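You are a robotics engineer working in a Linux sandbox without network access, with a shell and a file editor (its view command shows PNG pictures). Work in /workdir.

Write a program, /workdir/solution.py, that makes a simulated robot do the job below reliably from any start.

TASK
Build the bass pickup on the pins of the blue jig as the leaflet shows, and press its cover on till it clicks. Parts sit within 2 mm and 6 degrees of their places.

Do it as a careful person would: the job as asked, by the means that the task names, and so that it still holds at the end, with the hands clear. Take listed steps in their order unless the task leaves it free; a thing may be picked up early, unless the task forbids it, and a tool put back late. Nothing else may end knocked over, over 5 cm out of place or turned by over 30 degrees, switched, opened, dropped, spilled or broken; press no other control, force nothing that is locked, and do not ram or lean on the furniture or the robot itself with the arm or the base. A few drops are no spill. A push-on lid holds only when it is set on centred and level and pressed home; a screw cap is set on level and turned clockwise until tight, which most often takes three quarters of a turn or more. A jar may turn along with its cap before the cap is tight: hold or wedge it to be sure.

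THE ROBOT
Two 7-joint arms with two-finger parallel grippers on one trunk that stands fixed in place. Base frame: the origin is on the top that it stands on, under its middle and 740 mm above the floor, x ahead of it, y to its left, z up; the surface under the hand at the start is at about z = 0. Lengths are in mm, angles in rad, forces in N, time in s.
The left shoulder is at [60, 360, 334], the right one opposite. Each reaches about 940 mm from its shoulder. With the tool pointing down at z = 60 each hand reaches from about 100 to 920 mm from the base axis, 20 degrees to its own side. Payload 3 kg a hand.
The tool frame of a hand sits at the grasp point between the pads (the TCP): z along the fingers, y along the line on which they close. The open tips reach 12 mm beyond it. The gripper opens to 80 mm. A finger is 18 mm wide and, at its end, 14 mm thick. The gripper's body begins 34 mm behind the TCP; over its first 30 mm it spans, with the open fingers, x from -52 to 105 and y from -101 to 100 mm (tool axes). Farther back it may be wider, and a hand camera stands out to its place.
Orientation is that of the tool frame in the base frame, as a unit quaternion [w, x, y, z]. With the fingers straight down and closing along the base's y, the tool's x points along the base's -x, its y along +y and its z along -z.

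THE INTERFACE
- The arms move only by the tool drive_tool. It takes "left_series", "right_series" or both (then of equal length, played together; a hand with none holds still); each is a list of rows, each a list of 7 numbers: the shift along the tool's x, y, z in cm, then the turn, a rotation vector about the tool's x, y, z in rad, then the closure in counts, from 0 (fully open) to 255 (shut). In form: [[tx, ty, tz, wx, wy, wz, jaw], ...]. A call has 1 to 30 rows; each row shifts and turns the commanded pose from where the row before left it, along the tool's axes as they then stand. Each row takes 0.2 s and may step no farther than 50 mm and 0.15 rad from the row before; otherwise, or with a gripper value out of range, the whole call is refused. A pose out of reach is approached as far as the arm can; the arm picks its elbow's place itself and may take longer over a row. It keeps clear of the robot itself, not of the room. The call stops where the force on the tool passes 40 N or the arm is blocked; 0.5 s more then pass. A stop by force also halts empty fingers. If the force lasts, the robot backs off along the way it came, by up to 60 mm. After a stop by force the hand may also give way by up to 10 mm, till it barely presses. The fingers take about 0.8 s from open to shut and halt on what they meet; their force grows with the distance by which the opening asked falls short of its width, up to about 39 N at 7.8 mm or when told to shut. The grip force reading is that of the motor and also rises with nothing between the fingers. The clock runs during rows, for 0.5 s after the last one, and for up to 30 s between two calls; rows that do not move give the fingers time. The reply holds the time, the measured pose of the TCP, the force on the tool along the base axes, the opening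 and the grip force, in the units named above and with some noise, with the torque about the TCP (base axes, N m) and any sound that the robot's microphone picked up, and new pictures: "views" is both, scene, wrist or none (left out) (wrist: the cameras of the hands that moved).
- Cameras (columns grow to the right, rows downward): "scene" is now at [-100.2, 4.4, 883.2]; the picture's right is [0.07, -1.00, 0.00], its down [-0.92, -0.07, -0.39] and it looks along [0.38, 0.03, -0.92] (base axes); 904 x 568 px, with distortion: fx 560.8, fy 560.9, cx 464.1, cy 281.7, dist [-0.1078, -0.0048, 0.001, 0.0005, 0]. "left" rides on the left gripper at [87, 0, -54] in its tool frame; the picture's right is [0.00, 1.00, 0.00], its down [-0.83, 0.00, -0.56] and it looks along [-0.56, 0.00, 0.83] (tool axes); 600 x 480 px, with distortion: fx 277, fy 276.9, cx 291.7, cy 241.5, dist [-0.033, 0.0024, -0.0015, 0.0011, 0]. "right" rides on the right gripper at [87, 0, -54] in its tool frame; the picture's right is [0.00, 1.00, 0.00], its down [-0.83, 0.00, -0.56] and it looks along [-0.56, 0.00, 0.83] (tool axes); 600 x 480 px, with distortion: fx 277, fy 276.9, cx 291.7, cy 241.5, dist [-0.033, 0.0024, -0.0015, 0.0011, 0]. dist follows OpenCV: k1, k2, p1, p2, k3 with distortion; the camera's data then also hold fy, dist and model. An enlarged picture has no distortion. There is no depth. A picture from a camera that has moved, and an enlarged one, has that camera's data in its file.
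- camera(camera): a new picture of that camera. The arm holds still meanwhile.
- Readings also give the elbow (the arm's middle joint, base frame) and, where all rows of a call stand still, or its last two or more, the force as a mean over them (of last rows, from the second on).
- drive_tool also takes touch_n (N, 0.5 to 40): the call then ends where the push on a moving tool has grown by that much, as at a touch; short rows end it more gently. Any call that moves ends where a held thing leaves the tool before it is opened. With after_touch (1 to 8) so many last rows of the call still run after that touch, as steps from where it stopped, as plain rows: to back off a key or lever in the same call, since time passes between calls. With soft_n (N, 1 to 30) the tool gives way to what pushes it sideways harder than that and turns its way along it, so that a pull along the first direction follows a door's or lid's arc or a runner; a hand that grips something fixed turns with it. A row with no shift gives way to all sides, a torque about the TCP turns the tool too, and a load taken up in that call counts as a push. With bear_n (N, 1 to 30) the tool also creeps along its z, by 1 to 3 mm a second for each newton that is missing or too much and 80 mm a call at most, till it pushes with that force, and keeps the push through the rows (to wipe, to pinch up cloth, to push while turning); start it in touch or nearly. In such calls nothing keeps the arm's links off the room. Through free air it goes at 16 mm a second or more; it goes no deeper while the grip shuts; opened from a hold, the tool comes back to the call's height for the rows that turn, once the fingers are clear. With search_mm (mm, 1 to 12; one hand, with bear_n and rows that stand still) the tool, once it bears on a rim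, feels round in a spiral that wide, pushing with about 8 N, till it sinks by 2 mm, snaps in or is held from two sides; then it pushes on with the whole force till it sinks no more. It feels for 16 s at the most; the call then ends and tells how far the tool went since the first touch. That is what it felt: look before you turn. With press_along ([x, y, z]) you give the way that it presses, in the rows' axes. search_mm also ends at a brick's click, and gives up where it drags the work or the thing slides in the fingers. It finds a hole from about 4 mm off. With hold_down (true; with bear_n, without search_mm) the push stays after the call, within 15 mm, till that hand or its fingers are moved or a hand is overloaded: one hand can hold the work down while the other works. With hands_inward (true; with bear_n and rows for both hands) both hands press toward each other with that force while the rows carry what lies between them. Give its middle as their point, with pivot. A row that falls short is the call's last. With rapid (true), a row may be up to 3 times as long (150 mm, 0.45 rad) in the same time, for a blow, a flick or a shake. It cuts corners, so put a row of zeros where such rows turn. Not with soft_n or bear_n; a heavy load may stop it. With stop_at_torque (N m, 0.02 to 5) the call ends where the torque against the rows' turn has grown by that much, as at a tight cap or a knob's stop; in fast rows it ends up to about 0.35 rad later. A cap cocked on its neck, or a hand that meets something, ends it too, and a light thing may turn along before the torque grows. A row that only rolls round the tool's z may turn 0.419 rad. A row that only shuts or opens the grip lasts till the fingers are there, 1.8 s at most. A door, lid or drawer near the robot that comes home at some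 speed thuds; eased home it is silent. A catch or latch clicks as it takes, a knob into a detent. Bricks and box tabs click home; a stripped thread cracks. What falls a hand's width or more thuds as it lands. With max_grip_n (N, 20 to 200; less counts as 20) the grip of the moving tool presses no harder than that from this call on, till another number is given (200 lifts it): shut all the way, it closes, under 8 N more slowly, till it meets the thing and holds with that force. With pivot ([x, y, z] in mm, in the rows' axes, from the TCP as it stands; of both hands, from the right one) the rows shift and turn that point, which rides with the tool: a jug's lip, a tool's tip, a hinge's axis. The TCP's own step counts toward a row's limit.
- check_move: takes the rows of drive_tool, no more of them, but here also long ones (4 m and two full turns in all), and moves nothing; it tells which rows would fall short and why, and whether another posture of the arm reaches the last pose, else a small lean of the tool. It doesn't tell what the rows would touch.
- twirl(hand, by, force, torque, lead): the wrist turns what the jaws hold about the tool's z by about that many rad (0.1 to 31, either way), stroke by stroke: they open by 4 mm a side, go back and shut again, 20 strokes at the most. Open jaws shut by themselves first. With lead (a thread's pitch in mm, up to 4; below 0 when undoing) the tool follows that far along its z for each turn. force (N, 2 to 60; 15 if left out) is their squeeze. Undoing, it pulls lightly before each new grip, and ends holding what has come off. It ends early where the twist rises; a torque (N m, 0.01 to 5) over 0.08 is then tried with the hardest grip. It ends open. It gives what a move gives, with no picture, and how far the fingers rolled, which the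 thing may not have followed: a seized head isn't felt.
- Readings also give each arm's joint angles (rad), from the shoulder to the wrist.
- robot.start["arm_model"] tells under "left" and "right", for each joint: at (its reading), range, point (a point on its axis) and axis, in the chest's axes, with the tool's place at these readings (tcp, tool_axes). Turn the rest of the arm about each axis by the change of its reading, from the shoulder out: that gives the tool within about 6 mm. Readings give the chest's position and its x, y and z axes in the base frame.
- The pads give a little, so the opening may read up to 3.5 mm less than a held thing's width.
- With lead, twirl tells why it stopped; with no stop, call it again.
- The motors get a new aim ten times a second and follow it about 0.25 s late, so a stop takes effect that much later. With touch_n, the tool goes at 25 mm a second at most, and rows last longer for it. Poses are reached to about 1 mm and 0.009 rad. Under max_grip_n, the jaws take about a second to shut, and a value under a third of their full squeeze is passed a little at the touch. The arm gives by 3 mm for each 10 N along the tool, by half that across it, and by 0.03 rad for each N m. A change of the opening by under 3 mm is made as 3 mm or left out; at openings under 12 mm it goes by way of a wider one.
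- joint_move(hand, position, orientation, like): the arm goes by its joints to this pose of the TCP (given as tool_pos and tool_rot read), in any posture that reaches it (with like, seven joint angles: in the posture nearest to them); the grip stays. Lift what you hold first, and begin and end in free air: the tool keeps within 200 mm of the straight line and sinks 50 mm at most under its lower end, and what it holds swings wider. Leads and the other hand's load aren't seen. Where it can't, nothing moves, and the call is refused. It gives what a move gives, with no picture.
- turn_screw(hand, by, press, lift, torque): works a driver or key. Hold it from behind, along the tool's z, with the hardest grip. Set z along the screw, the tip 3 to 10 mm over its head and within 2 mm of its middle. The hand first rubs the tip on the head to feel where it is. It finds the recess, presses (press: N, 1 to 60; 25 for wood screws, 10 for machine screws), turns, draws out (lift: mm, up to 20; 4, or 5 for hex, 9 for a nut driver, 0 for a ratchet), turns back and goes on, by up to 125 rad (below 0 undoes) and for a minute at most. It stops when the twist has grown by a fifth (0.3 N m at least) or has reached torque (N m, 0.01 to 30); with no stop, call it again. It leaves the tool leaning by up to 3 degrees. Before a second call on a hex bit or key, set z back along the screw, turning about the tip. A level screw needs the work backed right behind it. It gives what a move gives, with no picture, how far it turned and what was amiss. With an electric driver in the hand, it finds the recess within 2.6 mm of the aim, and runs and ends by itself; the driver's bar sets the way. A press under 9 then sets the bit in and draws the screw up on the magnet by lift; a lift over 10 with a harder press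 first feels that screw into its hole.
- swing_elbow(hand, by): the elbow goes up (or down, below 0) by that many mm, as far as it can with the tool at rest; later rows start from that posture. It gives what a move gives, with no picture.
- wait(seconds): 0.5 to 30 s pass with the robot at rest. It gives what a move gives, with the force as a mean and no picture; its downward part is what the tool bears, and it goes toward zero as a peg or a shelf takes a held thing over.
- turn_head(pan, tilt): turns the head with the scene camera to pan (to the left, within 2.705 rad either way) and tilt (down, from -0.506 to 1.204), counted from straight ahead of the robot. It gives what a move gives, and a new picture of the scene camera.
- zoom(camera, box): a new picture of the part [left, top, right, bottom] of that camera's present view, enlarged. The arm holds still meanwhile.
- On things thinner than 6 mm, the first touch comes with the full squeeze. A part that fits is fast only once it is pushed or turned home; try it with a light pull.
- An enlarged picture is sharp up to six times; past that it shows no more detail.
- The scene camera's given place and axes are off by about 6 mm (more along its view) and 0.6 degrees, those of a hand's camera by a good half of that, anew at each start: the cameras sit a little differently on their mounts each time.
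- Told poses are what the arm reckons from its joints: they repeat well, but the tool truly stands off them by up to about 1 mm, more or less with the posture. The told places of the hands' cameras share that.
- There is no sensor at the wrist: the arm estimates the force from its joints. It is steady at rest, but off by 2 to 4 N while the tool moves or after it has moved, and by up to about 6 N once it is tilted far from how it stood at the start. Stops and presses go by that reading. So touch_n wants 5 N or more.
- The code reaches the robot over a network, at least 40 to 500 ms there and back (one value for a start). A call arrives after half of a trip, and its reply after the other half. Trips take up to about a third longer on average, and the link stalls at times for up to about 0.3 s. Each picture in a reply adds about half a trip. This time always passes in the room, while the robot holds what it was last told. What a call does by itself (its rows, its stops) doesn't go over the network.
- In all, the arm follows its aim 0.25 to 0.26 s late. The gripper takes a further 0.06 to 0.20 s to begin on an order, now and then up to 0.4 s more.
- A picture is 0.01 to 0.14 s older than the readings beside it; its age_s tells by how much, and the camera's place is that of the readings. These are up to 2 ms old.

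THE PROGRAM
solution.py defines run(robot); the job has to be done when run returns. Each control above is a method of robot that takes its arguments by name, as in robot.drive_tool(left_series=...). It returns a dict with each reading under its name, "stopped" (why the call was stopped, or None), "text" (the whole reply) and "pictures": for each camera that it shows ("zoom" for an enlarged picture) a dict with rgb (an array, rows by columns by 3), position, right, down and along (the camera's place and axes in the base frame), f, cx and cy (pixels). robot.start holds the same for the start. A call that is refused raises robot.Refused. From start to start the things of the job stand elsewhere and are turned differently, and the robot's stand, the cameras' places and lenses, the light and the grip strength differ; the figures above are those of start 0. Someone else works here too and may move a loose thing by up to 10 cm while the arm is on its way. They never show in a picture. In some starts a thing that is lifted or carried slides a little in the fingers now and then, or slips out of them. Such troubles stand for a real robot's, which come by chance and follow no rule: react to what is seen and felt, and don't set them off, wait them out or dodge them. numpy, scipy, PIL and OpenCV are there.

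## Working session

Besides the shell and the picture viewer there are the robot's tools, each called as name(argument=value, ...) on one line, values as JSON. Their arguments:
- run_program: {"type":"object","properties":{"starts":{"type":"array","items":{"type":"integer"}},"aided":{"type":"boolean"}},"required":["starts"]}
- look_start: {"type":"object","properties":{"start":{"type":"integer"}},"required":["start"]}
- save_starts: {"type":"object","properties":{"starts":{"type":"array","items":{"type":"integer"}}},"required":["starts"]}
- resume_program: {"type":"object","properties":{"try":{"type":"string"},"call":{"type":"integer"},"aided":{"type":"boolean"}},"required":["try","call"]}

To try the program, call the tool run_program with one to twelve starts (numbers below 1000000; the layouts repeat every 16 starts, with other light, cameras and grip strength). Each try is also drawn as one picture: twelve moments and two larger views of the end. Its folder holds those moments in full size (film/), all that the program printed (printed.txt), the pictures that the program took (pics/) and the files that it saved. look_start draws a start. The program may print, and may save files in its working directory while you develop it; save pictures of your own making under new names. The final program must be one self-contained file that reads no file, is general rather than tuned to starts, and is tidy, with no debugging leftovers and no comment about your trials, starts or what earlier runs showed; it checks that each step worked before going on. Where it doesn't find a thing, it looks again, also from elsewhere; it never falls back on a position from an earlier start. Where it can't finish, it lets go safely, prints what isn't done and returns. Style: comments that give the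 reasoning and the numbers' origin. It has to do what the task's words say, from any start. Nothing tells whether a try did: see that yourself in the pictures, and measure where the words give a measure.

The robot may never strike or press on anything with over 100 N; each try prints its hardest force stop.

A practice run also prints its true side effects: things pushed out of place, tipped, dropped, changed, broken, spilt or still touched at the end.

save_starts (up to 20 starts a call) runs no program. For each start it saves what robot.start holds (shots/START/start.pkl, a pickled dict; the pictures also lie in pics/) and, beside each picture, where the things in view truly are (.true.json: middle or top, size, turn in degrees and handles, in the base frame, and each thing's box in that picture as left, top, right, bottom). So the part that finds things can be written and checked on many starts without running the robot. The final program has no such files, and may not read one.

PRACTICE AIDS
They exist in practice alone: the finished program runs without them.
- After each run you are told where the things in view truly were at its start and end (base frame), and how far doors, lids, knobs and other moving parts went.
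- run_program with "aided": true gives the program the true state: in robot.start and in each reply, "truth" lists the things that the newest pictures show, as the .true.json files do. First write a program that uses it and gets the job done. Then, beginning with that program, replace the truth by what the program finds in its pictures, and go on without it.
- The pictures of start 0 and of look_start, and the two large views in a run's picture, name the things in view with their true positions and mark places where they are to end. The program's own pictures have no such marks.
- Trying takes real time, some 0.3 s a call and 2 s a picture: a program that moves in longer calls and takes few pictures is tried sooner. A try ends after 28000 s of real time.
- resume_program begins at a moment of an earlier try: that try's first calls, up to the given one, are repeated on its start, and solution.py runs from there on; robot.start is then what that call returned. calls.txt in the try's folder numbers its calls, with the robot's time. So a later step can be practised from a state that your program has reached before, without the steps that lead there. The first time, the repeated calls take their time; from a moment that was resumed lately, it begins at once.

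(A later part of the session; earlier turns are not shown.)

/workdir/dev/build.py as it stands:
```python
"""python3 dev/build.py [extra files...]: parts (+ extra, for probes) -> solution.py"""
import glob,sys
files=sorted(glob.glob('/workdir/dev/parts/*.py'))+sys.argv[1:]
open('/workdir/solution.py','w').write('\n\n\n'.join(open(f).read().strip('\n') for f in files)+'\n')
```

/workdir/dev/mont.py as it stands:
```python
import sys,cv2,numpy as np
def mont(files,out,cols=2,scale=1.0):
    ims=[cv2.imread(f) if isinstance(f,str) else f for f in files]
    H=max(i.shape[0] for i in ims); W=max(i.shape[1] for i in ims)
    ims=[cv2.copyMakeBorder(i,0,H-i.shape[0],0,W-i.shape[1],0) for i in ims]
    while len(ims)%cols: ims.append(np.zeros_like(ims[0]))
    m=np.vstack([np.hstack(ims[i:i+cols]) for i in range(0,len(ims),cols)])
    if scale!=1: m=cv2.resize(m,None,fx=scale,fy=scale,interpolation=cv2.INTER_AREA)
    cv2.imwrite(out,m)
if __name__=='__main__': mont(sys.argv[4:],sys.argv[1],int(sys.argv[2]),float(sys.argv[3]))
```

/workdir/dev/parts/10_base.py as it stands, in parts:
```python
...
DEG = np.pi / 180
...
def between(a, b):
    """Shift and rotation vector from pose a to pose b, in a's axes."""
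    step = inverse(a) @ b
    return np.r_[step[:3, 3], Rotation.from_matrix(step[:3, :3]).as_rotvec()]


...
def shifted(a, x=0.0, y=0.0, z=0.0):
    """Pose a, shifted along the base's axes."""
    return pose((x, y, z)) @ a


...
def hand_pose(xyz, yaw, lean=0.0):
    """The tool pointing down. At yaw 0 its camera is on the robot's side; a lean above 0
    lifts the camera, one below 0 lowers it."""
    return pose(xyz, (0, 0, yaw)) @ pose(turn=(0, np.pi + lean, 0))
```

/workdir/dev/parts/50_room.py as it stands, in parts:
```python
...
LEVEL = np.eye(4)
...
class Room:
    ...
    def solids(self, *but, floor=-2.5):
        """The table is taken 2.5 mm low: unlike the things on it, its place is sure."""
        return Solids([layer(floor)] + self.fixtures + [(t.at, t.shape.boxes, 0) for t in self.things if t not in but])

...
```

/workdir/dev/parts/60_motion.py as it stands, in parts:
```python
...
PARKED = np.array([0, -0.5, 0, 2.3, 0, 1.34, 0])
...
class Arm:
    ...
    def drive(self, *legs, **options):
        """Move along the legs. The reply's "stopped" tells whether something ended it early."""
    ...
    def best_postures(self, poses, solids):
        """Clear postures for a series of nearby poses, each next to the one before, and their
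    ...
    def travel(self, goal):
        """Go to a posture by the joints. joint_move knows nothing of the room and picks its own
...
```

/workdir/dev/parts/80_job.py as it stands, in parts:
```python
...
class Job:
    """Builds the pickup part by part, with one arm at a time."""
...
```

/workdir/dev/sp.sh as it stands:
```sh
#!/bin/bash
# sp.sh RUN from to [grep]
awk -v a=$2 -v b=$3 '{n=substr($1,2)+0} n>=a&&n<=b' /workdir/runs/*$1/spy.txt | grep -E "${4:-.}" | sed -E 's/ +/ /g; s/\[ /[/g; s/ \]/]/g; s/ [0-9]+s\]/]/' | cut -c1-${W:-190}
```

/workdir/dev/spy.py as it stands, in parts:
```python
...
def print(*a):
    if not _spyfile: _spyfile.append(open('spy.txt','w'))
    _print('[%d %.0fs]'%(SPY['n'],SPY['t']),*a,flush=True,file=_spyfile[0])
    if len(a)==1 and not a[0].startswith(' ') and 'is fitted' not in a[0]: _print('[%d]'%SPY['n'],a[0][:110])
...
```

run_program(starts=[32,34,3,5,38,13], aided=true)

```text
start 32: the program ran to its end; ended at 625 s after 493 calls; force stops 0; side effects: none; picture: runs/024_start32/film.png
truly, at the start (base frame, mm): brass baseplate middle [264.0, 72.0, 7.0], turned 60.0 degrees; ceramic bar magnet middle [493.0, -178.0, 4.0], turned -86.0 degrees; maple spacer middle [318.0, -162.0, 4.0], turned -101.0 degrees; wound coil middle [197.0, -49.0, 7.0], turned 169.0 degrees; maple spacer middle [438.0, -168.0, 4.0], turned -89.0 degrees; wound coil middle [317.0, 223.0, 7.0], turned -108.0 degrees; steel pole piece middle [236.0, -90.0, 12.0], turned 108.0 degrees; steel pole piece middle [416.0, -55.0, 12.0], turned 31.0 degrees; steel pole piece middle [78.0, -246.0, 12.0], turned -119.0 degrees; steel pole piece middle [432.0, -101.0, 12.0], turned -77.0 degrees; steel pole piece middle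 [103.0, -172.0, 12.0], turned 13.0 degrees; steel pole piece middle [354.0, -158.0, 12.0], turned -111.0 degrees; steel pole piece middle [294.0, -34.0, 12.0], turned 142.0 degrees; steel pole piece middle [427.0, -274.0, 12.0], turned -46.0 degrees; cream pickup cover middle [430.0, 185.0, 12.0], turned -66.0 degrees; bass pickup leaflet middle [623.0, -24.0, 133.0], turned -88.0 degrees
truly, at the end (base frame, mm): brass baseplate middle [340.0, -7.0, 27.0], turned 90.0 degrees; ceramic bar magnet middle [339.0, -7.0, 26.0], turned -90.0 degrees; maple spacer middle [360.0, -7.0, 26.0], turned -90.0 degrees; wound coil middle [351.0, -7.0, 37.0], turned 90.0 degrees; maple spacer middle [319.0, -7.0, 26.0], turned -90.0 degrees; wound coil middle [327.0, -7.0, 37.0], turned -90.0 degrees; steel pole piece middle [351.0, 21.0, 37.0], turned 109.0 degrees; steel pole piece middle [351.0, -16.0, 37.0], turned -36.0 degrees; steel pole piece middle [78.0, -246.0, 12.0], turned -119.0 degrees; steel pole piece middle [352.0, 3.0, 37.0], turned -144.0 degrees; steel pole piece middle [327.0, -17.0, 37.0], turned -8.0 degrees; steel pole piece middle [327.0, -35.0, 37.0], turned -46.0 degrees; steel pole piece middle [352.0, -35.0, 37.0], turned -131.0 degrees; steel pole piece middle [327.0, 3.0, 37.0], turned -88.0 degrees; cream pickup cover middle [430.0, 185.0, 12.0], turned -66.0 degrees; ukulele neck leaflet middle [627.0, 448.0, 133.0], turned -90.0 degrees
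[317] fitting the pole: the robot finds no way there
[334] fitting the pole: the robot finds no way there
[351] fitting the pole: the robot finds no way there
[368] fitting the pole: the robot finds no way there
[385] fitting the pole: the robot finds no way there
[402] fitting the pole: the robot finds no way there
[419] fitting the pole: the robot finds no way there
[436] fitting the pole: the robot finds no way there
[436] not done: fitting the pole, and the steps after it

start 34: the program ran to its end; ended at 501 s after 341 calls; force stops 0; side effects: none; picture: runs/024_start34/film.png
truly, at the start (base frame, mm): brass baseplate middle [147.0, -77.0, 7.0], turned 10.0 degrees; ceramic bar magnet middle [360.0, 67.0, 4.0], turned 49.0 degrees; maple spacer middle [285.0, -265.0, 4.0], turned -107.0 degrees; wound coil middle [240.0, 155.0, 7.0], turned 82.0 degrees; maple spacer middle [346.0, -268.0, 4.0], turned -92.0 degrees; wound coil middle [357.0, -149.0, 7.0], turned -11.0 degrees; steel pole piece middle [221.0, 53.0, 12.0], turned 110.0 degrees; steel pole piece middle [353.0, -69.0, 12.0], turned 177.0 degrees; steel pole piece middle [109.0, -176.0, 12.0], turned -151.0 degrees; steel pole piece middle [219.0, -144.0, 12.0], turned -16.0 degrees; steel pole piece middle [420.0, -31.0, 12.0], turned -65.0 degrees; steel pole piece middle [384.0, -27.0, 12.0], turned 145.0 degrees; steel pole piece middle [400.0, -305.0, 12.0], turned -56.0 degrees; cream pickup cover middle [158.0, 166.0, 12.0], turned -110.0 degrees; bass pickup leaflet middle [547.0, -80.0, 133.0], turned -90.0 degrees; ukulele neck leaflet middle [577.0, 398.0, 133.0], turned -90.0 degrees
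truly, at the end (base frame, mm): brass baseplate middle [290.0, -58.0, 27.0], turned 90.0 degrees; wound coil middle [278.0, -58.0, 37.0], turned 91.0 degrees; wound coil middle [303.0, -58.0, 37.0], turned -90.0 degrees; steel pole piece middle [278.0, -87.0, 37.0], turned 176.0 degrees; steel pole piece middle [303.0, -86.0, 37.0], turned 86.0 degrees; steel pole piece middle [278.0, -49.0, 37.0], turned -79.0 degrees; steel pole piece middle [303.0, -30.0, 37.0], turned 74.0 degrees; steel pole piece middle [279.0, -67.0, 37.0], turned -5.0 degrees; steel pole piece middle [303.0, -49.0, 37.0], turned -161.0 degrees; steel pole piece middle [303.0, -68.0, 37.0], turned 50.0 degrees; steel pole piece middle [278.0, -30.0, 37.0], turned -123.0 degrees; cream pickup cover middle [290.0, -58.0, 34.0], turned -90.0 degrees; ukulele neck leaflet middle [577.0, 398.0, 133.0], turned -90.0 degrees
[338] the pickup is built and its cover has clicked

start 3: the program ran to its end; ended at 623 s after 363 calls; force stops 0; side effects: none; picture: runs/024_start3/film.png
truly, at the start (base frame, mm): brass baseplate middle [170.0, 111.0, 7.0], turned -179.0 degrees; ceramic bar magnet middle [395.0, -127.0, 4.0], turned -154.0 degrees; maple spacer middle [282.0, -224.0, 4.0], turned -125.0 degrees; wound coil middle [286.0, 117.0, 7.0], turned -94.0 degrees; maple spacer middle [379.0, -278.0, 4.0], turned -100.0 degrees; wound coil middle [345.0, 11.0, 7.0], turned -81.0 degrees; steel pole piece middle [126.0, -32.0, 12.0], turned -95.0 degrees; steel pole piece middle [330.0, -293.0, 12.0], turned -167.0 degrees; steel pole piece middle [449.0, -270.0, 12.0], turned -132.0 degrees; steel pole piece middle [373.0, -219.0, 5.0], turned -101.0 degrees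; steel pole piece middle [236.0, -95.0, 12.0], turned 93.0 degrees; steel pole piece middle [388.0, -25.0, 12.0], turned 135.0 degrees; steel pole piece middle [212.0, 29.0, 12.0], turned -126.0 degrees; steel pole piece middle [209.0, -61.0, 12.0], turned -123.0 degrees; cream pickup cover middle [394.0, 170.0, 12.0], turned 98.0 degrees; ukulele neck leaflet middle [577.0, 398.0, 133.0], turned -90.0 degrees
truly, at the end (base frame, mm): brass baseplate middle [290.0, -58.0, 27.0], turned 90.0 degrees; wound coil middle [278.0, -58.0, 37.0], turned -90.0 degrees; wound coil middle [302.0, -58.0, 37.0], turned -90.0 degrees; steel pole piece middle [278.0, -87.0, 37.0], turned 41.0 degrees; steel pole piece middle [277.0, -68.0, 37.0], turned -144.0 degrees; steel pole piece middle [278.0, -49.0, 37.0], turned 138.0 degrees; steel pole piece middle [278.0, -30.0, 37.0], turned 77.0 degrees; steel pole piece middle [302.0, -86.0, 37.0], turned 3.0 degrees; steel pole piece middle [302.0, -68.0, 37.0], turned 44.0 degrees; steel pole piece middle [302.0, -29.0, 37.0], turned 167.0 degrees; steel pole piece middle [303.0, -49.0, 37.0], turned 147.0 degrees; cream pickup cover middle [290.0, -58.0, 34.0], turned 90.0 degrees; ukulele neck leaflet middle [577.0, 398.0, 133.0], turned -90.0 degrees
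[256] fitting the pole: the pole is not where it was seen
[360] the pickup is built and its cover has clicked

start 5: the program ran to its end; ended at 527 s after 335 calls; force stops 0; side effects: none; picture: runs/024_start5/film.png
truly, at the start (base frame, mm): brass baseplate middle [286.0, 204.0, 7.0], turned -80.0 degrees; ceramic bar magnet middle [385.0, -306.0, 4.0], turned -134.0 degrees; maple spacer middle [415.0, -144.0, 4.0], turned -88.0 degrees; wound coil middle [395.0, 207.0, 7.0], turned 134.0 degrees; maple spacer middle [457.0, -216.0, 4.0], turned -70.0 degrees; wound coil middle [143.0, -42.0, 7.0], turned 177.0 degrees; steel pole piece middle [258.0, -79.0, 12.0], turned -39.0 degrees; steel pole piece middle [205.0, -325.0, 12.0], turned 107.0 degrees; steel pole piece middle [260.0, -22.0, 12.0], turned -117.0 degrees; steel pole piece middle [155.0, -127.0, 12.0], turned -67.0 degrees; steel pole piece middle [217.0, -7.0, 12.0], turned -31.0 degrees; steel pole piece middle [474.0, -57.0, 12.0], turned 134.0 degrees; steel pole piece middle [359.0, -167.0, 12.0], turned 2.0 degrees; steel pole piece middle [479.0, -85.0, 12.0], turned -35.0 degrees; cream pickup cover middle [442.0, 62.0, 12.0], turned 154.0 degrees; bass pickup leaflet middle [625.0, 0.0, 133.0], turned -92.0 degrees
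truly, at the end (base frame, mm): brass baseplate middle [340.0, -7.0, 27.0], turned -90.0 degrees; maple spacer middle [361.0, -7.0, 26.0], turned -91.0 degrees; wound coil middle [327.0, -8.0, 37.0], turned 90.0 degrees; wound coil middle [352.0, -8.0, 37.0], turned -91.0 degrees; steel pole piece middle [351.0, -18.0, 37.0], turned -106.0 degrees; steel pole piece middle [328.0, 20.0, 37.0], turned 15.0 degrees; steel pole piece middle [352.0, -37.0, 37.0], turned 175.0 degrees; steel pole piece middle [328.0, 1.0, 37.0], turned 46.0 degrees; steel pole piece middle [353.0, 20.0, 37.0], turned 60.0 degrees; steel pole piece middle [353.0, 1.0, 37.0], turned 47.0 degrees; steel pole piece middle [328.0, -37.0, 37.0], turned 71.0 degrees; steel pole piece middle [327.0, -17.0, 37.0], turned -105.0 degrees; cream pickup cover middle [340.0, -7.0, 34.0], turned -90.0 degrees; ukulele neck leaflet middle [627.0, 448.0, 133.0], turned -90.0 degrees
[332] the pickup is built and its cover has clicked

start 38: the program ran to its end; ended at 992 s after 662 calls; force stops 0; side effects: none; picture: runs/024_start38/film.png
truly, at the start (base frame, mm): brass baseplate middle [384.0, -269.0, 7.0], turned 97.0 degrees; ceramic bar magnet middle [159.0, -475.0, 4.0], turned 180.0 degrees; maple spacer middle [338.0, -562.0, 4.0], turned -81.0 degrees; wound coil middle [246.0, -198.0, 7.0], turned 74.0 degrees; maple spacer middle [405.0, -602.0, 4.0], turned -120.0 degrees; wound coil middle [460.0, -435.0, 7.0], turned -6.0 degrees; steel pole piece middle [217.0, -733.0, 12.0], turned 131.0 degrees; steel pole piece middle [462.0, -392.0, 12.0], turned -20.0 degrees; steel pole piece middle [491.0, -522.0, 12.0], turned -156.0 degrees; steel pole piece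 middle [216.0, -697.0, 12.0], turned 124.0 degrees; steel pole piece middle [149.0, -413.0, 12.0], turned -144.0 degrees; steel pole piece middle [539.0, -664.0, 12.0], turned 141.0 degrees; steel pole piece middle [282.0, -398.0, 12.0], turned -158.0 degrees; steel pole piece middle [239.0, -434.0, 12.0], turned -170.0 degrees; cream pickup cover middle [476.0, -203.0, 12.0], turned -91.0 degrees; ukulele neck leaflet middle [627.0, 48.0, 133.0], turned -90.0 degrees
truly, at the end (base frame, mm): brass baseplate middle [340.0, -408.0, 27.0], turned 90.0 degrees; maple spacer middle [361.0, -407.0, 26.0], turned -89.0 degrees; wound coil middle [327.0, -407.0, 37.0], turned 91.0 degrees; maple spacer middle [319.0, -408.0, 26.0], turned -89.0 degrees; wound coil middle [352.0, -407.0, 37.0], turned -89.0 degrees; steel pole piece middle [328.0, -398.0, 37.0], turned 136.0 degrees; steel pole piece middle [352.0, -416.0, 37.0], turned -70.0 degrees; steel pole piece middle [351.0, -379.0, 37.0], turned 135.0 degrees; steel pole piece middle [328.0, -435.0, 37.0], turned -124.0 degrees; steel pole piece middle [328.0, -417.0, 37.0], turned 164.0 degrees; steel pole piece middle [352.0, -436.0, 37.0], turned -70.0 degrees; steel pole piece middle [352.0, -397.0, 37.0], turned 121.0 degrees; cream pickup cover middle [476.0, -203.0, 12.0], turned -91.0 degrees; bass pickup leaflet middle [625.0, -403.0, 133.0], turned -88.0 degrees; polish spray middle [575.0, 428.0, 51.0], turned -90.0 degrees; wax tin middle [490.0, 343.0, 20.0], turned -90.0 degrees
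[323] fitting the pole: the robot finds no way there
[457] fitting the pole: the robot finds no way there
[477] fitting the pole: the robot finds no way there
[496] fitting the pole: the robot finds no way there
[516] fitting the pole: the robot finds no way there
[535] fitting the pole: the robot finds no way there
[555] fitting the pole: the robot finds no way there
[574] fitting the pole: the robot finds no way there
[594] fitting the pole: the robot finds no way there
[594] not done: fitting the pole, and the steps after it

start 13: the program ran to its end; ended at 290 s after 119 calls; force stops 0; side effects: none; picture: runs/024_start13/film.png
truly, at the start (base frame, mm): brass baseplate middle [342.0, 125.0, 7.0], turned 0.0 degrees; ceramic bar magnet middle [55.0, -94.0, 4.0], turned -76.0 degrees; maple spacer middle [359.0, -296.0, 4.0], turned -79.0 degrees; wound coil middle [416.0, -12.0, 7.0], turned -112.0 degrees; maple spacer middle [320.0, -304.0, 4.0], turned -98.0 degrees; wound coil middle [415.0, -149.0, 7.0], turned -44.0 degrees; steel pole piece middle [133.0, -99.0, 12.0], turned -128.0 degrees; steel pole piece middle [40.0, -114.0, 5.0], turned 105.0 degrees; steel pole piece middle [206.0, -139.0, 12.0], turned 5.0 degrees; steel pole piece middle [194.0, -66.0, 12.0], turned -159.0 degrees; steel pole piece middle [239.0, -173.0, 12.0], turned 0.0 degrees; steel pole piece middle [294.0, -339.0, 5.0], turned 86.0 degrees; steel pole piece middle [348.0, -129.0, 12.0], turned -96.0 degrees; steel pole piece middle [254.0, -275.0, 12.0], turned -113.0 degrees; cream pickup cover middle [176.0, 82.0, 12.0], turned -165.0 degrees; ukulele neck leaflet middle [577.0, 348.0, 133.0], turned -90.0 degrees
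truly, at the end (base frame, mm): brass baseplate middle [290.0, -107.0, 27.0], turned 90.0 degrees; ceramic bar magnet middle [55.0, -94.0, 4.0], turned -76.0 degrees; maple spacer middle [269.0, -107.0, 26.0], turned -90.0 degrees; wound coil middle [416.0, -12.0, 7.0], turned -112.0 degrees; maple spacer middle [311.0, -107.0, 26.0], turned -90.0 degrees; wound coil middle [415.0, -149.0, 7.0], turned -44.0 degrees; steel pole piece middle [133.0, -99.0, 12.0], turned -128.0 degrees; steel pole piece middle [40.0, -114.0, 5.0], turned 105.0 degrees; steel pole piece middle [206.0, -139.0, 12.0], turned 5.0 degrees; steel pole piece middle [194.0, -66.0, 12.0], turned -159.0 degrees; steel pole piece middle [239.0, -173.0, 12.0], turned 0.0 degrees; steel pole piece middle [294.0, -339.0, 5.0], turned 86.0 degrees; steel pole piece middle [348.0, -129.0, 12.0], turned -96.0 degrees; steel pole piece middle [254.0, -275.0, 12.0], turned -113.0 degrees; cream pickup cover middle [176.0, 82.0, 12.0], turned -165.0 degrees; ukulele neck leaflet middle [577.0, 348.0, 133.0], turned -90.0 degrees
[84] fitting the magnet: no clear way for the arm
[89] fitting the magnet: no clear way for the arm
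[94] fitting the magnet: no clear way for the arm
[99] fitting the magnet: no clear way for the arm
[104] fitting the magnet: no clear way for the arm
[109] fitting the magnet: no clear way for the arm
[114] fitting the magnet: no clear way for the arm
[119] fitting the magnet: no clear way for the arm
[119] not done: fitting the magnet, and the steps after it
```

```bash
cd /workdir && W=300 dev/sp.sh 024_start32 295 318; echo; W=300 dev/sp.sh 024_start38 300 312 | head -14; echo; W=250 dev/sp.sh 024_start13 76 90; W=250 dev/sp.sh 024_start3 252 268
```

```text
[296] fit check_hold pole pic 296 sup 1.00 d [0.18 0.28 0.28 0.06 -0.01 0.] at [326.81 3.13 74.41 0.04 -0.15 -42.7]
[297] fit check_base coil pic 297 sup 1.00 d [0.62 0.27 0.71 -0.01 -0.11 0.04] at [326.28 -6.42 30.38 -0.01 -0.11 90.18]
[298] drive {'touch_n': 12} off [0.13 0.5 -0.56 -0.2 -0.25 -0.15] F [-1.8 1.5 -0.9] T [-0.05 -0.24 0.19] z 63.5
[303] fit check_base coil pic 303 sup 0.94 d [-0.21 0.7 -0.65 0.14 -0.13 0.02] at [326.59 -6.64 29.73 0.14 -0.13 90.2]
[304] fit check_seat pole pic 304 sup 1.00 d [0.05 -0.09 0.24 0.53 -0. 0.] at [326.63 2.93 25. 0.67 -0.13 90.2]
[304] SEAT pole True [0.05 -0.09 0.24 0.53 -0. 0.]
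[304] the pole is fitted
[304] PLAN pole [77. -248.] carry right lean 60 yaw 65 open 17.4 cost 3.6 to [244. -16.] q [1.03 0.21 0.2 2.87 0.07 1.11 0.05] 1.8s
[307] REFUSED joint_move it found no way there; nothing moved right [0.5 -0.15 0.12 2.58 0.04 1.23 0.02] [1.03 0.21 0.2 2.87 0.07 1.11 0.05]
[308] check right hand would fall short: row 6 (row 6: the arm would meet the robot's body; short by 4.0 mm and 0.017 rad; no clear posture reaches the last pose from here; it does with the tool turned by [-0.052
[308] REFUSED joint_move it found no way there; nothing moved right [0.5 -0.15 0.12 2.58 0.04 1.23 0.02] [1.03 0.21 0.2 2.87 0.07 1.11 0.05]
[309] check right hand would fall short: row 6 (row 6: the arm would meet the robot's body; short by 4.0 mm and 0.017 rad; no clear posture reaches the last pose from here; it does with the tool turned by [-0.052
[310] REFUSED joint_move it found no way there; nothing moved right [0.61 -0.22 0. 2.56 0.02 1.33 0.04] [1.03 0.21 0.2 2.87 0.07 1.11 0.05]
[311] check right hand would fall short: row 6 (row 6: the arm would meet the robot's body; short by 5.0 mm and 0.017 rad; no clear posture reaches the last pose from here; it does with the tool turned by [-0.052
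[312] REFUSED joint_move it found no way there; nothing moved right [0.61 -0.28 0.01 2.51 0.02 1.43 0.04] [1.03 0.21 0.2 2.87 0.07 1.11 0.05]
[313] check right hand would fall short: row 6 (row 6: the arm would meet the robot's body; short by 3.0 mm and 0.0 rad; no clear posture reaches the last pose from here; it does with the tool turned by [-0.052, 
[313] REFUSED joint_move it found no way there; nothing moved right [0.61 -0.28 0.01 2.51 0.02 1.43 0.04] [0.69 0.06 0.56 2.9 0.07 1.24 0.05]
[314] check right hand would fall short: row 6 (row 6: the arm would meet the robot's body; short by 5.0 mm and 0.017 rad; no clear posture reaches the last pose from here; it does with the tool turned by [-0.052
[315] REFUSED joint_move it found no way there; nothing moved right [0.6 -0.38 0.01 2.34 0.02 1.7 0.04] [1.03 0.21 0.2 2.87 0.07 1.11 0.05]
[316] check right hand would fall short: row 6 (row 6: the arm would meet the robot's body; short by 4.0 mm and 0.0 rad; no clear posture reaches the last pose from here; it does with the tool turned by [-0.052, 
[316] REFUSED joint_move it found no way there; nothing moved right [0.6 -0.38 0.01 2.34 0.02 1.7 0.04] [0.69 0.06 0.56 2.9 0.07 1.24 0.05]
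[317] check right hand would fall short: row 6 (row 6: the arm would meet the robot's body; short by 4.0 mm and 0.0 rad; no clear posture reaches the last pose from here; it does with the tool turned by [-0.052, 
[317] fitting the pole: the robot finds no way there

[300] drive {'touch_n': 12} off [0.29 -0.33 -0.51 0. 0.02 -0.05] F [-0.8 0.5 0.8] T [-0.04 0.07 0.04] z 56.8
[307] fit check_base coil pic 307 sup 0.74 d [-0.15 0.84 -0.25 0.29 0.05 0.44] at [351.3 -406.98 29.8 0.29 0.05 90.83]
[308] fit check_seat pole pic 308 sup 1.00 d [-0.13 -0.07 0.55 0.68 -0.37 -0.] at [350.95 -378.62 25.33 0.97 -0.32 90.82]
[308] SEAT pole True [-0.13 -0.07 0.55 0.68 -0.37 -0.]
[308] the pole is fitted
[308] PLAN pole [148. -413.] carry right lean 60 yaw -22 open 17.4 cost 4.0 to [316. -64.] q [-0.33 0.19 -0.11 2.89 -0.03 1.1 -0.03] 2.1s
[310] REFUSED joint_move it found no way there; nothing moved right [-0.27 -0.16 -0.02 2.94 -0.01 0.89 -1.67] [-0.33 0.19 -0.11 2.89 -0.03 1.1 -0.03]
[311] check right hand would fall short: row 6 (row 6: the arm would meet the robot's body; short by 5.0 mm and 0.087 rad; no clear posture reaches the last pose from here; it does with the tool turned by [0.157,
[311] REFUSED joint_move it found no way there; nothing moved right [-0.27 -0.16 -0.02 2.94 -0.01 0.89 -1.67] [-0.33 0.19 -0.11 2.89 -0.03 1.1 -0.03]
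[312] check right hand would fall short: row 6 (row 6: the arm would meet the robot's body; short by 5.0 mm and 0.087 rad; no clear posture reaches the last pose from here; it does with the tool turned by [0.157,

[76] drive {'touch_n': 12} off [-0.33 0.11 -0.32 0.06 0.1 0.11] F [0.4 1.8 -0.7] T [-0.11 -0.07 0.11] z 37.9
[81] fit check_base baseplate pic 81 sup 0.97 d [-0.14 0.16 -0.1 0.02 0.06 -0.04] at [290.02 -106.95 19.94 0.02 0.06 90.18]
[82] fit check_seat spacer pic 82 sup 0.96 d [0.21 -0.1 0.03 -0.45 -0.14 0.02] at [269.17 -106.8 21.88 -0.43 -0.08 90.2]
[82] SEAT spacer True [0.21 -0.1 0.03 -0.45 -0.14 0.02]
[82] the spacer is fitted
[82] PLAN magnet [55. -96.] seat right lean 0 yaw 104 open 21.2 cost 7.9 to [290. -107.] q [-2.7 1.16 -1.33 2.96 1.74 1.12 -1.19] 0.1s
[84] fitting the magnet: no clear way for the arm
[89] FIND {'block': 1, 'cover': 1, 'coil': 2, 'magnet': 1, 'pole': 8} -> bl(204,-294|76) co(174,82|97) co(414,-10|95) co(414,-148|89) ma(55,-96|80) po(206,-140|85) poL(295,-342|72) po(255,-276|83) po(239,-173|80) poL(41,-119|77) po(133,-100|79) po(34
[89] PLAN magnet [55. -96.] seat right lean -0 yaw 104 open 21.2 cost 9.9 to [290. -107.] q [-2.7 1.16 -1.33 2.96 1.74 1.13 -1.19] 0.1s
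[89] fitting the magnet: no clear way for the arm
[253] PLAN pole [316. 81.] seat left lean -0 yaw 158 open 17.4 cost 1.2 to [278. -68.] q [0.83 0.15 0. 2.78 0. 0.21 -2.7] 1.0s
[256] fit examine pole pic 256 sup 0.29 d [-0.21 -0.01 -0.08 -0.02 0.02 0.] at [326.4 79.1 -0.08 -0.02 0.02 -0.]
[256] fit examine pole pic 256 sup 0.29 d [-0.21 -0.01 -0.08 -0.02 0.02 0.] at [326.4 79.1 -0.08 -0.02 0.02 -0.]
[256] fitting the pole: the pole is not where it was seen
[264] FIND {'block': 1, 'cover': 1, 'pole': 3} -> bl(203,-244|85) co(392,168|92) poL(313,75|84) po(446,-268|90) po(329,-292|86) 2.2s
[264] PLAN pole [329. -292.] seat left lean -0 yaw -112 open 17.4 cost 1.3 to [278. -68.] q [1.18 0.82 0. 1.54 0. 0.78 -0.78] 0.9s
[268] fit examine pole pic 268 sup 0.71 d [0.07 0.79 0.56 -0.02 0. -0.] at [330.31 -293.81 0.51 0.02 0.02 0.]
```

```bash
cd /workdir && cat dev/p_self.py; grep -m2 -h "check right" runs/024_start32/spy.txt | cut -c1-400; W=250 dev/sp.sh 024_start38 0 700 "PLAN|fitting" | grep -v "seat (left|right)" -E | cut -c1-150 | head -30
```

```text
def run(robot):
    import pickle
    job=Job(robot); R,L=job.arms
    job.room.fixtures = [(LEVEL, np.array([[(450, -900, 0), (900, 900, 270)]]), 0)]
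    for a in job.arms:
        a.drive((shifted(a.aim, z=max(0, 350 - a.aim[2, 3])), 40)); a.travel(PARKED)
    out=[]; pics=[]
    def rows(at,ps):
        o=[]
        for p in ps:
            d=between(at,p); o.append([*(d[:3]/10).tolist(),*d[3:].tolist(),0]); at=p
        return o
    def go(arm,T):
        q,_=job.planner.reach(arm,T,job.room.solids())
        if q is None: print('no',T[:3,3]); return False
        arm.other.travel(PARKED); arm.travel(q); return True
    # pictures of the mast
    for arm,T in ((R,hand_pose((190,-130,130),150*DEG,45*DEG)),(R,hand_pose((150,-170,130),130*DEG,45*DEG)),(L,hand_pose((150,170,130),-130*DEG,45*DEG)),(L,hand_pose((230,0,130),180*DEG,45*DEG))):
        T=T@pose(turn=(0,0,0))
        for TT in (hand_pose(T[:3,3],yaw_of(T),-35*DEG)@np.eye(4),):
            pass
        yaw=np.arctan2(-T[1,3],-T[0,3])
        if go(arm,hand_pose(T[:3,3],yaw,-25*DEG)):
            v=arm.look(np.array([(x,y,z) for x in(-60,70) for y in(-60,60) for z in (0,200)],float),10); pics.append((v.rgb,v.f,v.centre,v.pose))
    arm=L
    go(arm,hand_pose((230,-200,100),-90*DEG,0))
    for name,c,angs,d0 in (('obase',(60,-360),(45,),180),('mast',(0,0),(0,),125)):
        for ang in angs:
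            for yaw,leans in ((0,(-38,-30,-15,0,15)),(20,(-30,0)),(-35,(-30,0)),(180,(35,45,55,65)),(160,(55,)),(215,(55,))):
                for lean in leans:
                  for z in (22,62,120) if yaw in(0,180) and lean in(-30,0,55) else (22,):
                    u=np.array([np.cos(ang*DEG),np.sin(ang*DEG)]); y=ang+yaw+180
                    ps=[hand_pose((*(c+u*d),z),y*DEG,lean*DEG) for d in d0-3*np.arange(28)]
                    mid=[hand_pose((280,-100,150),wrap(y*DEG+.5)/2-.25,0),hand_pose((*(c+u*260),100),y*DEG,0)]
                    t=robot.check_move(**{arm.side+'_series':rows(arm.aim,mid+ps)})['text']
                    out.append((name,ang,yaw,lean,z,d0,t))
    pickle.dump((out,pics),open('out.pkl','wb'))
[308 494s]   check right hand would fall short: row 6 (row 6: the arm would meet the robot's body; short by 4.0 mm and 0.017 rad; no clear posture reaches the last pose from here; it does with the tool turned by [-0.052
[309 494s]   check right hand would fall short: row 6 (row 6: the arm would meet the robot's body; short by 4.0 mm and 0.017 rad; no clear posture reaches the last pose from here; it does with the tool turned by [-0.052
[113] PLAN magnet [160. -475.] carry right lean 55 yaw -0 open 21.2 cost 2.9 to [316. -64.] q [-0.33 0.21 -0.12 2.87 -0.41 1.01 -0.06] 0.7s
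[308] PLAN pole [148. -413.] carry right lean 60 yaw -22 open 17.4 cost 4.0 to [316. -64.] q [-0.33 0.19 -0.11 2.89 -0.03 1.1 -0.03] 2.1s
[323] fitting the pole: the robot finds no way there
[359] PLAN pole [538. -663.] carry right lean 45 yaw -111 open 17.4 cost 2.3 to [316. -64.] q [-0.81 0.66 0.06 1.88 0.78 1.11 0.64] 2.1s
[367] PLAN pole [539. -663.] carry right lean 45 yaw -111 open 17.4 cost 1.8 to [316. -64.] q [-0.8 0.66 0.04 1.88 0.78 1.12 0.64] 2.1s
[439] PLAN pole [148. -413.] carry right lean 60 yaw -67 open 17.4 cost 4.6 to [316. -64.] q [-0.99 0.18 0.07 2.92 0.24 1.08 0.02] 1.7s
[457] fitting the pole: the robot finds no way there
[464] PLAN pole [148. -413.] carry right lean 60 yaw -22 open 17.4 cost 5.9 to [316. -64.] q [-0.33 0.19 -0.11 2.89 -0.03 1.1 -0.03] 2.1s
[477] fitting the pole: the robot finds no way there
[483] PLAN pole [148. -413.] carry right lean 60 yaw -67 open 17.4 cost 6.6 to [316. -64.] q [-0.99 0.18 0.07 2.92 0.24 1.08 0.02] 2.1s
[496] fitting the pole: the robot finds no way there
[503] PLAN pole [148. -413.] carry right lean 60 yaw -22 open 17.4 cost 7.9 to [316. -64.] q [-0.33 0.19 -0.11 2.89 -0.03 1.1 -0.03] 2.0s
[516] fitting the pole: the robot finds no way there
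[522] PLAN pole [148. -413.] carry right lean 60 yaw -67 open 17.4 cost 8.6 to [316. -64.] q [-0.99 0.18 0.07 2.92 0.24 1.08 0.02] 2.0s
[535] fitting the pole: the robot finds no way there
[542] PLAN pole [148. -413.] carry right lean 60 yaw -22 open 17.4 cost 9.9 to [316. -64.] q [-0.33 0.19 -0.11 2.89 -0.03 1.1 -0.03] 2.1s
[555] fitting the pole: the robot finds no way there
[561] PLAN pole [148. -413.] carry right lean 60 yaw -67 open 17.4 cost 10.6 to [316. -64.] q [-0.99 0.18 0.07 2.92 0.24 1.08 0.02] 1.8s
[574] fitting the pole: the robot finds no way there
[581] PLAN pole [148. -413.] carry right lean 60 yaw -22 open 17.4 cost 11.9 to [316. -64.] q [-0.33 0.19 -0.11 2.89 -0.03 1.1 -0.03] 1.9s
[594] fitting the pole: the robot finds no way there
[594] not done: fitting the pole, and the steps after it
```

```bash
cd /workdir && cat > dev/p_self2.py <<'E'
def run(robot):
    import pickle,re
    job=Job(robot); R,L=job.arms
    job.room.fixtures = [(LEVEL, np.array([[(450, -900, 0), (900, 900, 270)]]), 0)]
    for a in job.arms:
        a.drive((shifted(a.aim, z=max(0, 350 - a.aim[2, 3])), 40)); a.travel(PARKED)
    out=[]
    def rows(at,ps):
        o=[]
        for p in ps:
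            d=between(at,p); o.append([*(d[:3]/10).tolist(),*d[3:].tolist(),200]); at=p
        return o
    def go(arm,T):
        f=arm.best_postures([T],job.room.solids())
        if f is None: print('no',T[:3,3]); return False
        arm.other.travel(PARKED); arm.travel(f[0][0]); return True
    c=np.array((60,-360.))
    for arm,ang,y0,l0 in ((R,81,0,50),(R,-31,0,50),(L,81,-25,50),(L,81,180,-25),(R,-31,180,-25),(R,81,180,-25)):
        u=np.array([np.cos(ang*DEG),np.sin(ang*DEG)])
        if not go(arm,hand_pose((*(c+u*175),120),(ang+y0-(20 if ang==81 else 0))*DEG,l0*DEG)): continue
        for yaw in (0,-22,22,-45) if l0>0 else (0,-22,22):
            for lean in (45,55,60,66,75) if l0>0 else (-28,-38):
                for z in (26,46,66,110) if yaw==0 and lean in(60,-28) else (26,):
                    y=(ang+yaw+(0 if l0>0 else 180))*DEG
                    ps=[hand_pose((*(c+u*d),z),y,lean*DEG) for d in 144-2*np.arange(29)]
                    t=robot.check_move(**{arm.side+'_series':rows(arm.aim,[hand_pose((*(c+u*175),z),y,lean*DEG)]+ps)})['text']
                    out.append((arm.side,ang,yaw,lean,z,y,t))
    pickle.dump(out,open('out.pkl','wb'))
E
python3 dev/build.py dev/p_self2.py
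```

```text
(no output)
```

run_program(starts=[0], aided=true)

```text
start 0: the program crashed; ended at 22 s after 35 calls; force stops 0; side effects: none; picture: runs/025_start0/film.png
truly, at the start (base frame, mm): brass baseplate middle [264.0, 72.0, 7.0], turned 60.0 degrees; ceramic bar magnet middle [493.0, -178.0, 4.0], turned -86.0 degrees; maple spacer middle [318.0, -162.0, 4.0], turned -101.0 degrees; wound coil middle [197.0, -49.0, 7.0], turned 169.0 degrees; maple spacer middle [438.0, -168.0, 4.0], turned -89.0 degrees; wound coil middle [317.0, 224.0, 7.0], turned -108.0 degrees; steel pole piece middle [236.0, -90.0, 12.0], turned 108.0 degrees; steel pole piece middle [416.0, -55.0, 12.0], turned 31.0 degrees; steel pole piece middle [78.0, -246.0, 12.0], turned -119.0 degrees; steel pole piece middle [432.0, -101.0, 12.0], turned -77.0 degrees; steel pole piece middle [103.0, -172.0, 12.0], turned 13.0 degrees; steel pole piece middle [354.0, -158.0, 12.0], turned -111.0 degrees; steel pole piece middle [294.0, -34.0, 12.0], turned 142.0 degrees; steel pole piece middle [427.0, -274.0, 12.0], turned -46.0 degrees; cream pickup cover middle [430.0, 185.0, 12.0], turned -66.0 degrees; bass pickup leaflet middle [623.0, -24.0, 133.0], turned -88.0 degrees
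truly, at the end (base frame, mm): brass baseplate middle [264.0, 72.0, 7.0], turned 60.0 degrees; ceramic bar magnet middle [493.0, -178.0, 4.0], turned -86.0 degrees; maple spacer middle [318.0, -162.0, 4.0], turned -101.0 degrees; wound coil middle [197.0, -49.0, 7.0], turned 169.0 degrees; maple spacer middle [438.0, -168.0, 4.0], turned -89.0 degrees; wound coil middle [317.0, 224.0, 7.0], turned -108.0 degrees; steel pole piece middle [236.0, -90.0, 12.0], turned 108.0 degrees; steel pole piece middle [416.0, -55.0, 12.0], turned 31.0 degrees; steel pole piece middle [78.0, -246.0, 12.0], turned -119.0 degrees; steel pole piece middle [432.0, -101.0, 12.0], turned -77.0 degrees; steel pole piece middle [103.0, -172.0, 12.0], turned 13.0 degrees; steel pole piece middle [354.0, -158.0, 12.0], turned -111.0 degrees; steel pole piece middle [294.0, -34.0, 12.0], turned 142.0 degrees; steel pole piece middle [427.0, -274.0, 12.0], turned -46.0 degrees; cream pickup cover middle [430.0, 185.0, 12.0], turned -66.0 degrees; pole block middle [249.0, -167.0, 7.0], turned -92.0 degrees
Traceback (most recent call last):
  File "solution.py", line 1735, in run
    if not go(arm,hand_pose((*(c+u*175),120),(ang+y0-(20 if ang==81 else 0))*DEG,l0*DEG)): continue
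           ~~^^^^^^^^^^^^^^^^^^^^^^^^^^^^^^^^^^^^^^^^^^^^^^^^^^^^^^^^^^^^^^^^^^^^^^^^^^^^
  File "solution.py", line 1731, in go
    arm.other.travel(PARKED); arm.travel(f[0][0]); return True
                              ~~~~~~~~~~^^^^^^^^^
  File "solution.py", line 1001, in travel
    if not all(map(self.stride, pieces)):
           ~~~^^^^^^^^^^^^^^^^^^^^^^^^^^
  File "solution.py", line 1022, in stride
    raise Setback(f"the arm was stopped on its way: {reply['stopped']}")
<run_path>.Setback: the arm was stopped on its way: stopped (right hand): the arm was blocked; the commanded pose is now the measured one
```

```bash
cd /workdir && tail -5 runs/025_start0/calls.txt; ls runs/025_start0/film; python3 dev/mont.py pics/m.png 3 0.6 $(ls runs/025_start0/film/*.png | tail -6) && echo ok
```

```text
31 15.6 s joint_move
32 17.4 s joint_move
33 19.1 s joint_move
34 21.0 s joint_move
35 22.2 s joint_move
00_0s.png
01_0s.png
02_5s.png
03_5s.png
04_5s.png
05_11s.png
06_11s.png
07_17s.png
08_17s.png
09_17s.png
10_22s.png
11_22s.png
ok
```

View /workdir/runs/025_start0/film.png

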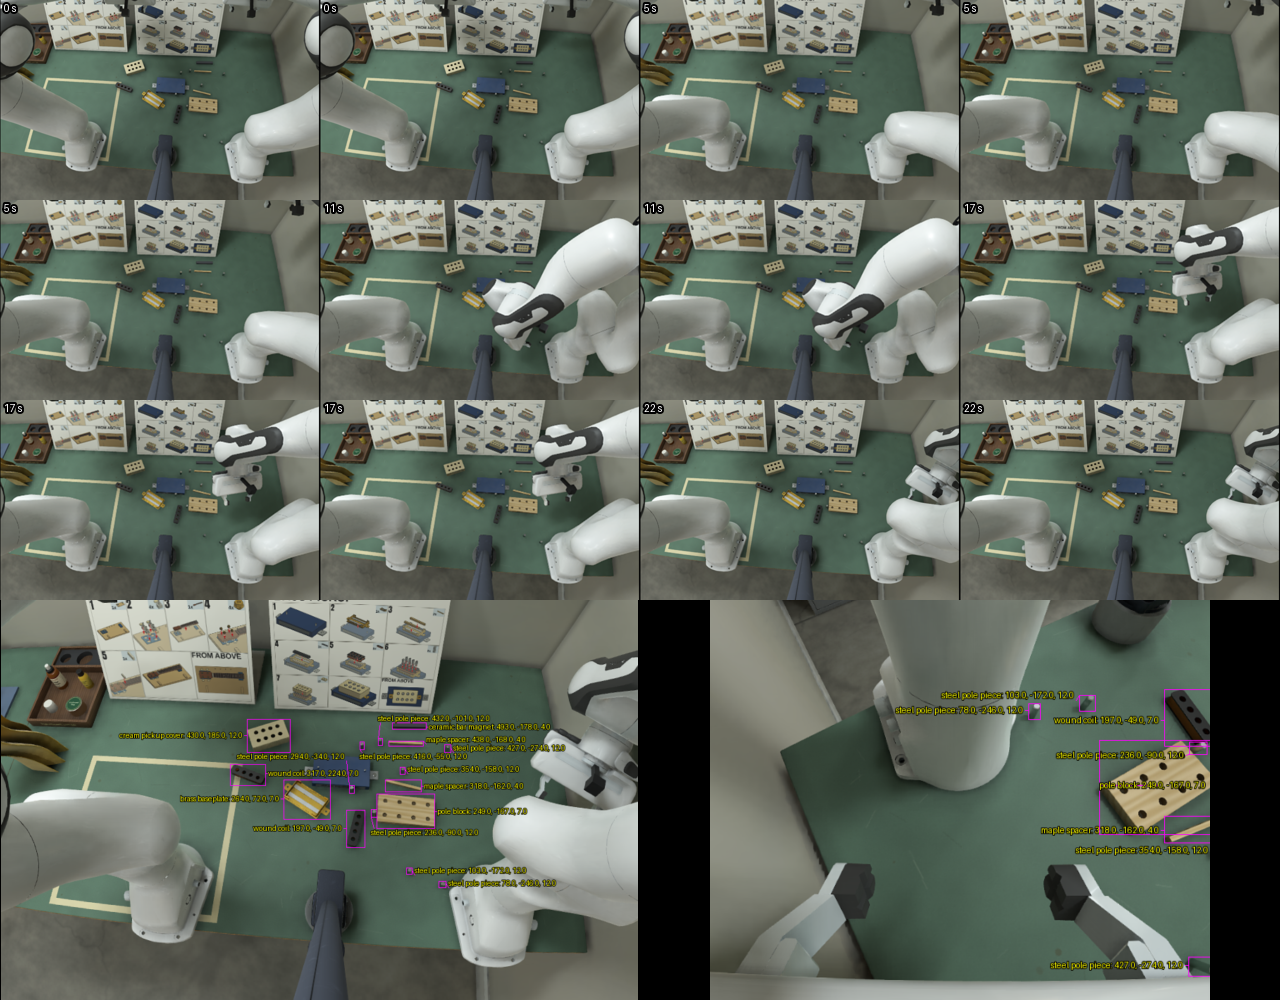

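run_program(starts=[6], aided=true)

```text
start 6: the program ran to its end; ended at 62 s after 98 calls; force stops 0; side effects: none; picture: runs/026_start6/film.png
truly, at the start (base frame, mm): brass baseplate middle [384.0, -269.0, 7.0], turned 97.0 degrees; ceramic bar magnet middle [159.0, -475.0, 4.0], turned 180.0 degrees; maple spacer middle [338.0, -562.0, 4.0], turned -81.0 degrees; wound coil middle [246.0, -198.0, 7.0], turned 74.0 degrees; maple spacer middle [405.0, -602.0, 4.0], turned -120.0 degrees; wound coil middle [460.0, -435.0, 7.0], turned -6.0 degrees; steel pole piece middle [217.0, -733.0, 12.0], turned 131.0 degrees; steel pole piece middle [462.0, -392.0, 12.0], turned -20.0 degrees; steel pole piece middle [491.0, -522.0, 12.0], turned -156.0 degrees; steel pole piece middle [216.0, -697.0, 12.0], turned 124.0 degrees; steel pole piece middle [149.0, -413.0, 12.0], turned -144.0 degrees; steel pole piece middle [539.0, -664.0, 12.0], turned 141.0 degrees; steel pole piece middle [282.0, -398.0, 12.0], turned -158.0 degrees; steel pole piece middle [239.0, -434.0, 12.0], turned -170.0 degrees; cream pickup cover middle [476.0, -203.0, 12.0], turned -91.0 degrees; ukulele neck leaflet middle [627.0, 48.0, 133.0], turned -90.0 degrees
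truly, at the end (base frame, mm): brass baseplate middle [384.0, -269.0, 7.0], turned 97.0 degrees; maple spacer middle [338.0, -562.0, 4.0], turned -81.0 degrees; maple spacer middle [405.0, -602.0, 4.0], turned -120.0 degrees; wound coil middle [460.0, -435.0, 7.0], turned -6.0 degrees; steel pole piece middle [462.0, -392.0, 12.0], turned -20.0 degrees; steel pole piece middle [491.0, -522.0, 12.0], turned -156.0 degrees; steel pole piece middle [539.0, -664.0, 12.0], turned 141.0 degrees; steel pole piece middle [282.0, -398.0, 12.0], turned -158.0 degrees; cream pickup cover middle [476.0, -203.0, 12.0], turned -91.0 degrees; bass pickup leaflet middle [625.0, -403.0, 133.0], turned -88.0 degrees
no [ 210.00427762 -450.13166311  120.        ]
no [  87.37603138 -187.1545404   120.        ]
```

```bash
cd /workdir && cat > dev/a_self2.py <<'E'
import pickle,re,glob,collections,sys
out=pickle.load(open(sorted(glob.glob('/workdir/runs/*/out.pkl'))[-1],'rb'))
D=collections.defaultdict(list)
for side,ang,yaw,lean,z,y,t in out:
    m=re.search(r'fall short: rows? (\d+)',t); why=re.search(r'\(row \d+: ([^;]*)',t)
    d=(144-2*(int(m.group(1))-2)+2 if m else 88)
    D[side,ang,yaw].append('%d%s:%s%s'%(lean,'' if z==26 else '@%d'%z,d,'' if not why or 'body' in why.group(1) else '['+why.group(1)[:22]+']'))
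for k,v in D.items(): print(k,*v)
print(out[0][-1][:700])
E
python3 dev/a_self2.py
```

```text
('right', 81, 0) 45:134 55:116 60:106 60@46:110 60@66:110 60@110:110 66:102 75:106
('right', 81, -22) 45:136 55:120 60:116 66:120 75:124
('right', 81, 22) 45:136 55:148 60:148 66:148 75:148
('right', 81, -45) 45:138 55:138 60:140 66:140 75:144
('right', -31, 0) 45:128 55:110 60:100 60@46:104 60@66:104 60@110:104 66:96 75:100
('right', -31, -22) 45:130 55:112 60:106 66:110 75:114
('right', -31, 22) 45:130 55:114 60:112 66:116 75:120
('right', -31, -45) 45:128 55:128 60:128 66:130 75:134
('left', 81, 0) 45:134 55:116 60:106 60@46:110 60@66:110 60@110:110 66:100 75:148 -28:126 -28@46:126 -28@66:126 -28@110:108 -38:116
('left', 81, -22) 45:136 55:120 60:116 66:120 75:126 -28:130 -38:120
('left', 81, 22) 45:148 55:148[joint 5 at its end (1 ] 60:148[joint 5 at its end (1 ] 66:148[joint 5 at its end (1 ] 75:148[joint 5 at its end (1 ] -28:130 -38:118
('left', 81, -45) 45:138 55:138 60:138 66:140 75:144
right hand would fall short: row 8, 9, 10, 11, 12, 13, 14, 15, 16, 17, 18, 19, 20, 21, 22, 23, 24, 25, 26, 27, 28, 29, 30 (row 8: the arm would meet the robot's body; short by 4.0 mm and 0.0 rad; no clear posture reaches the last pose from here)
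```

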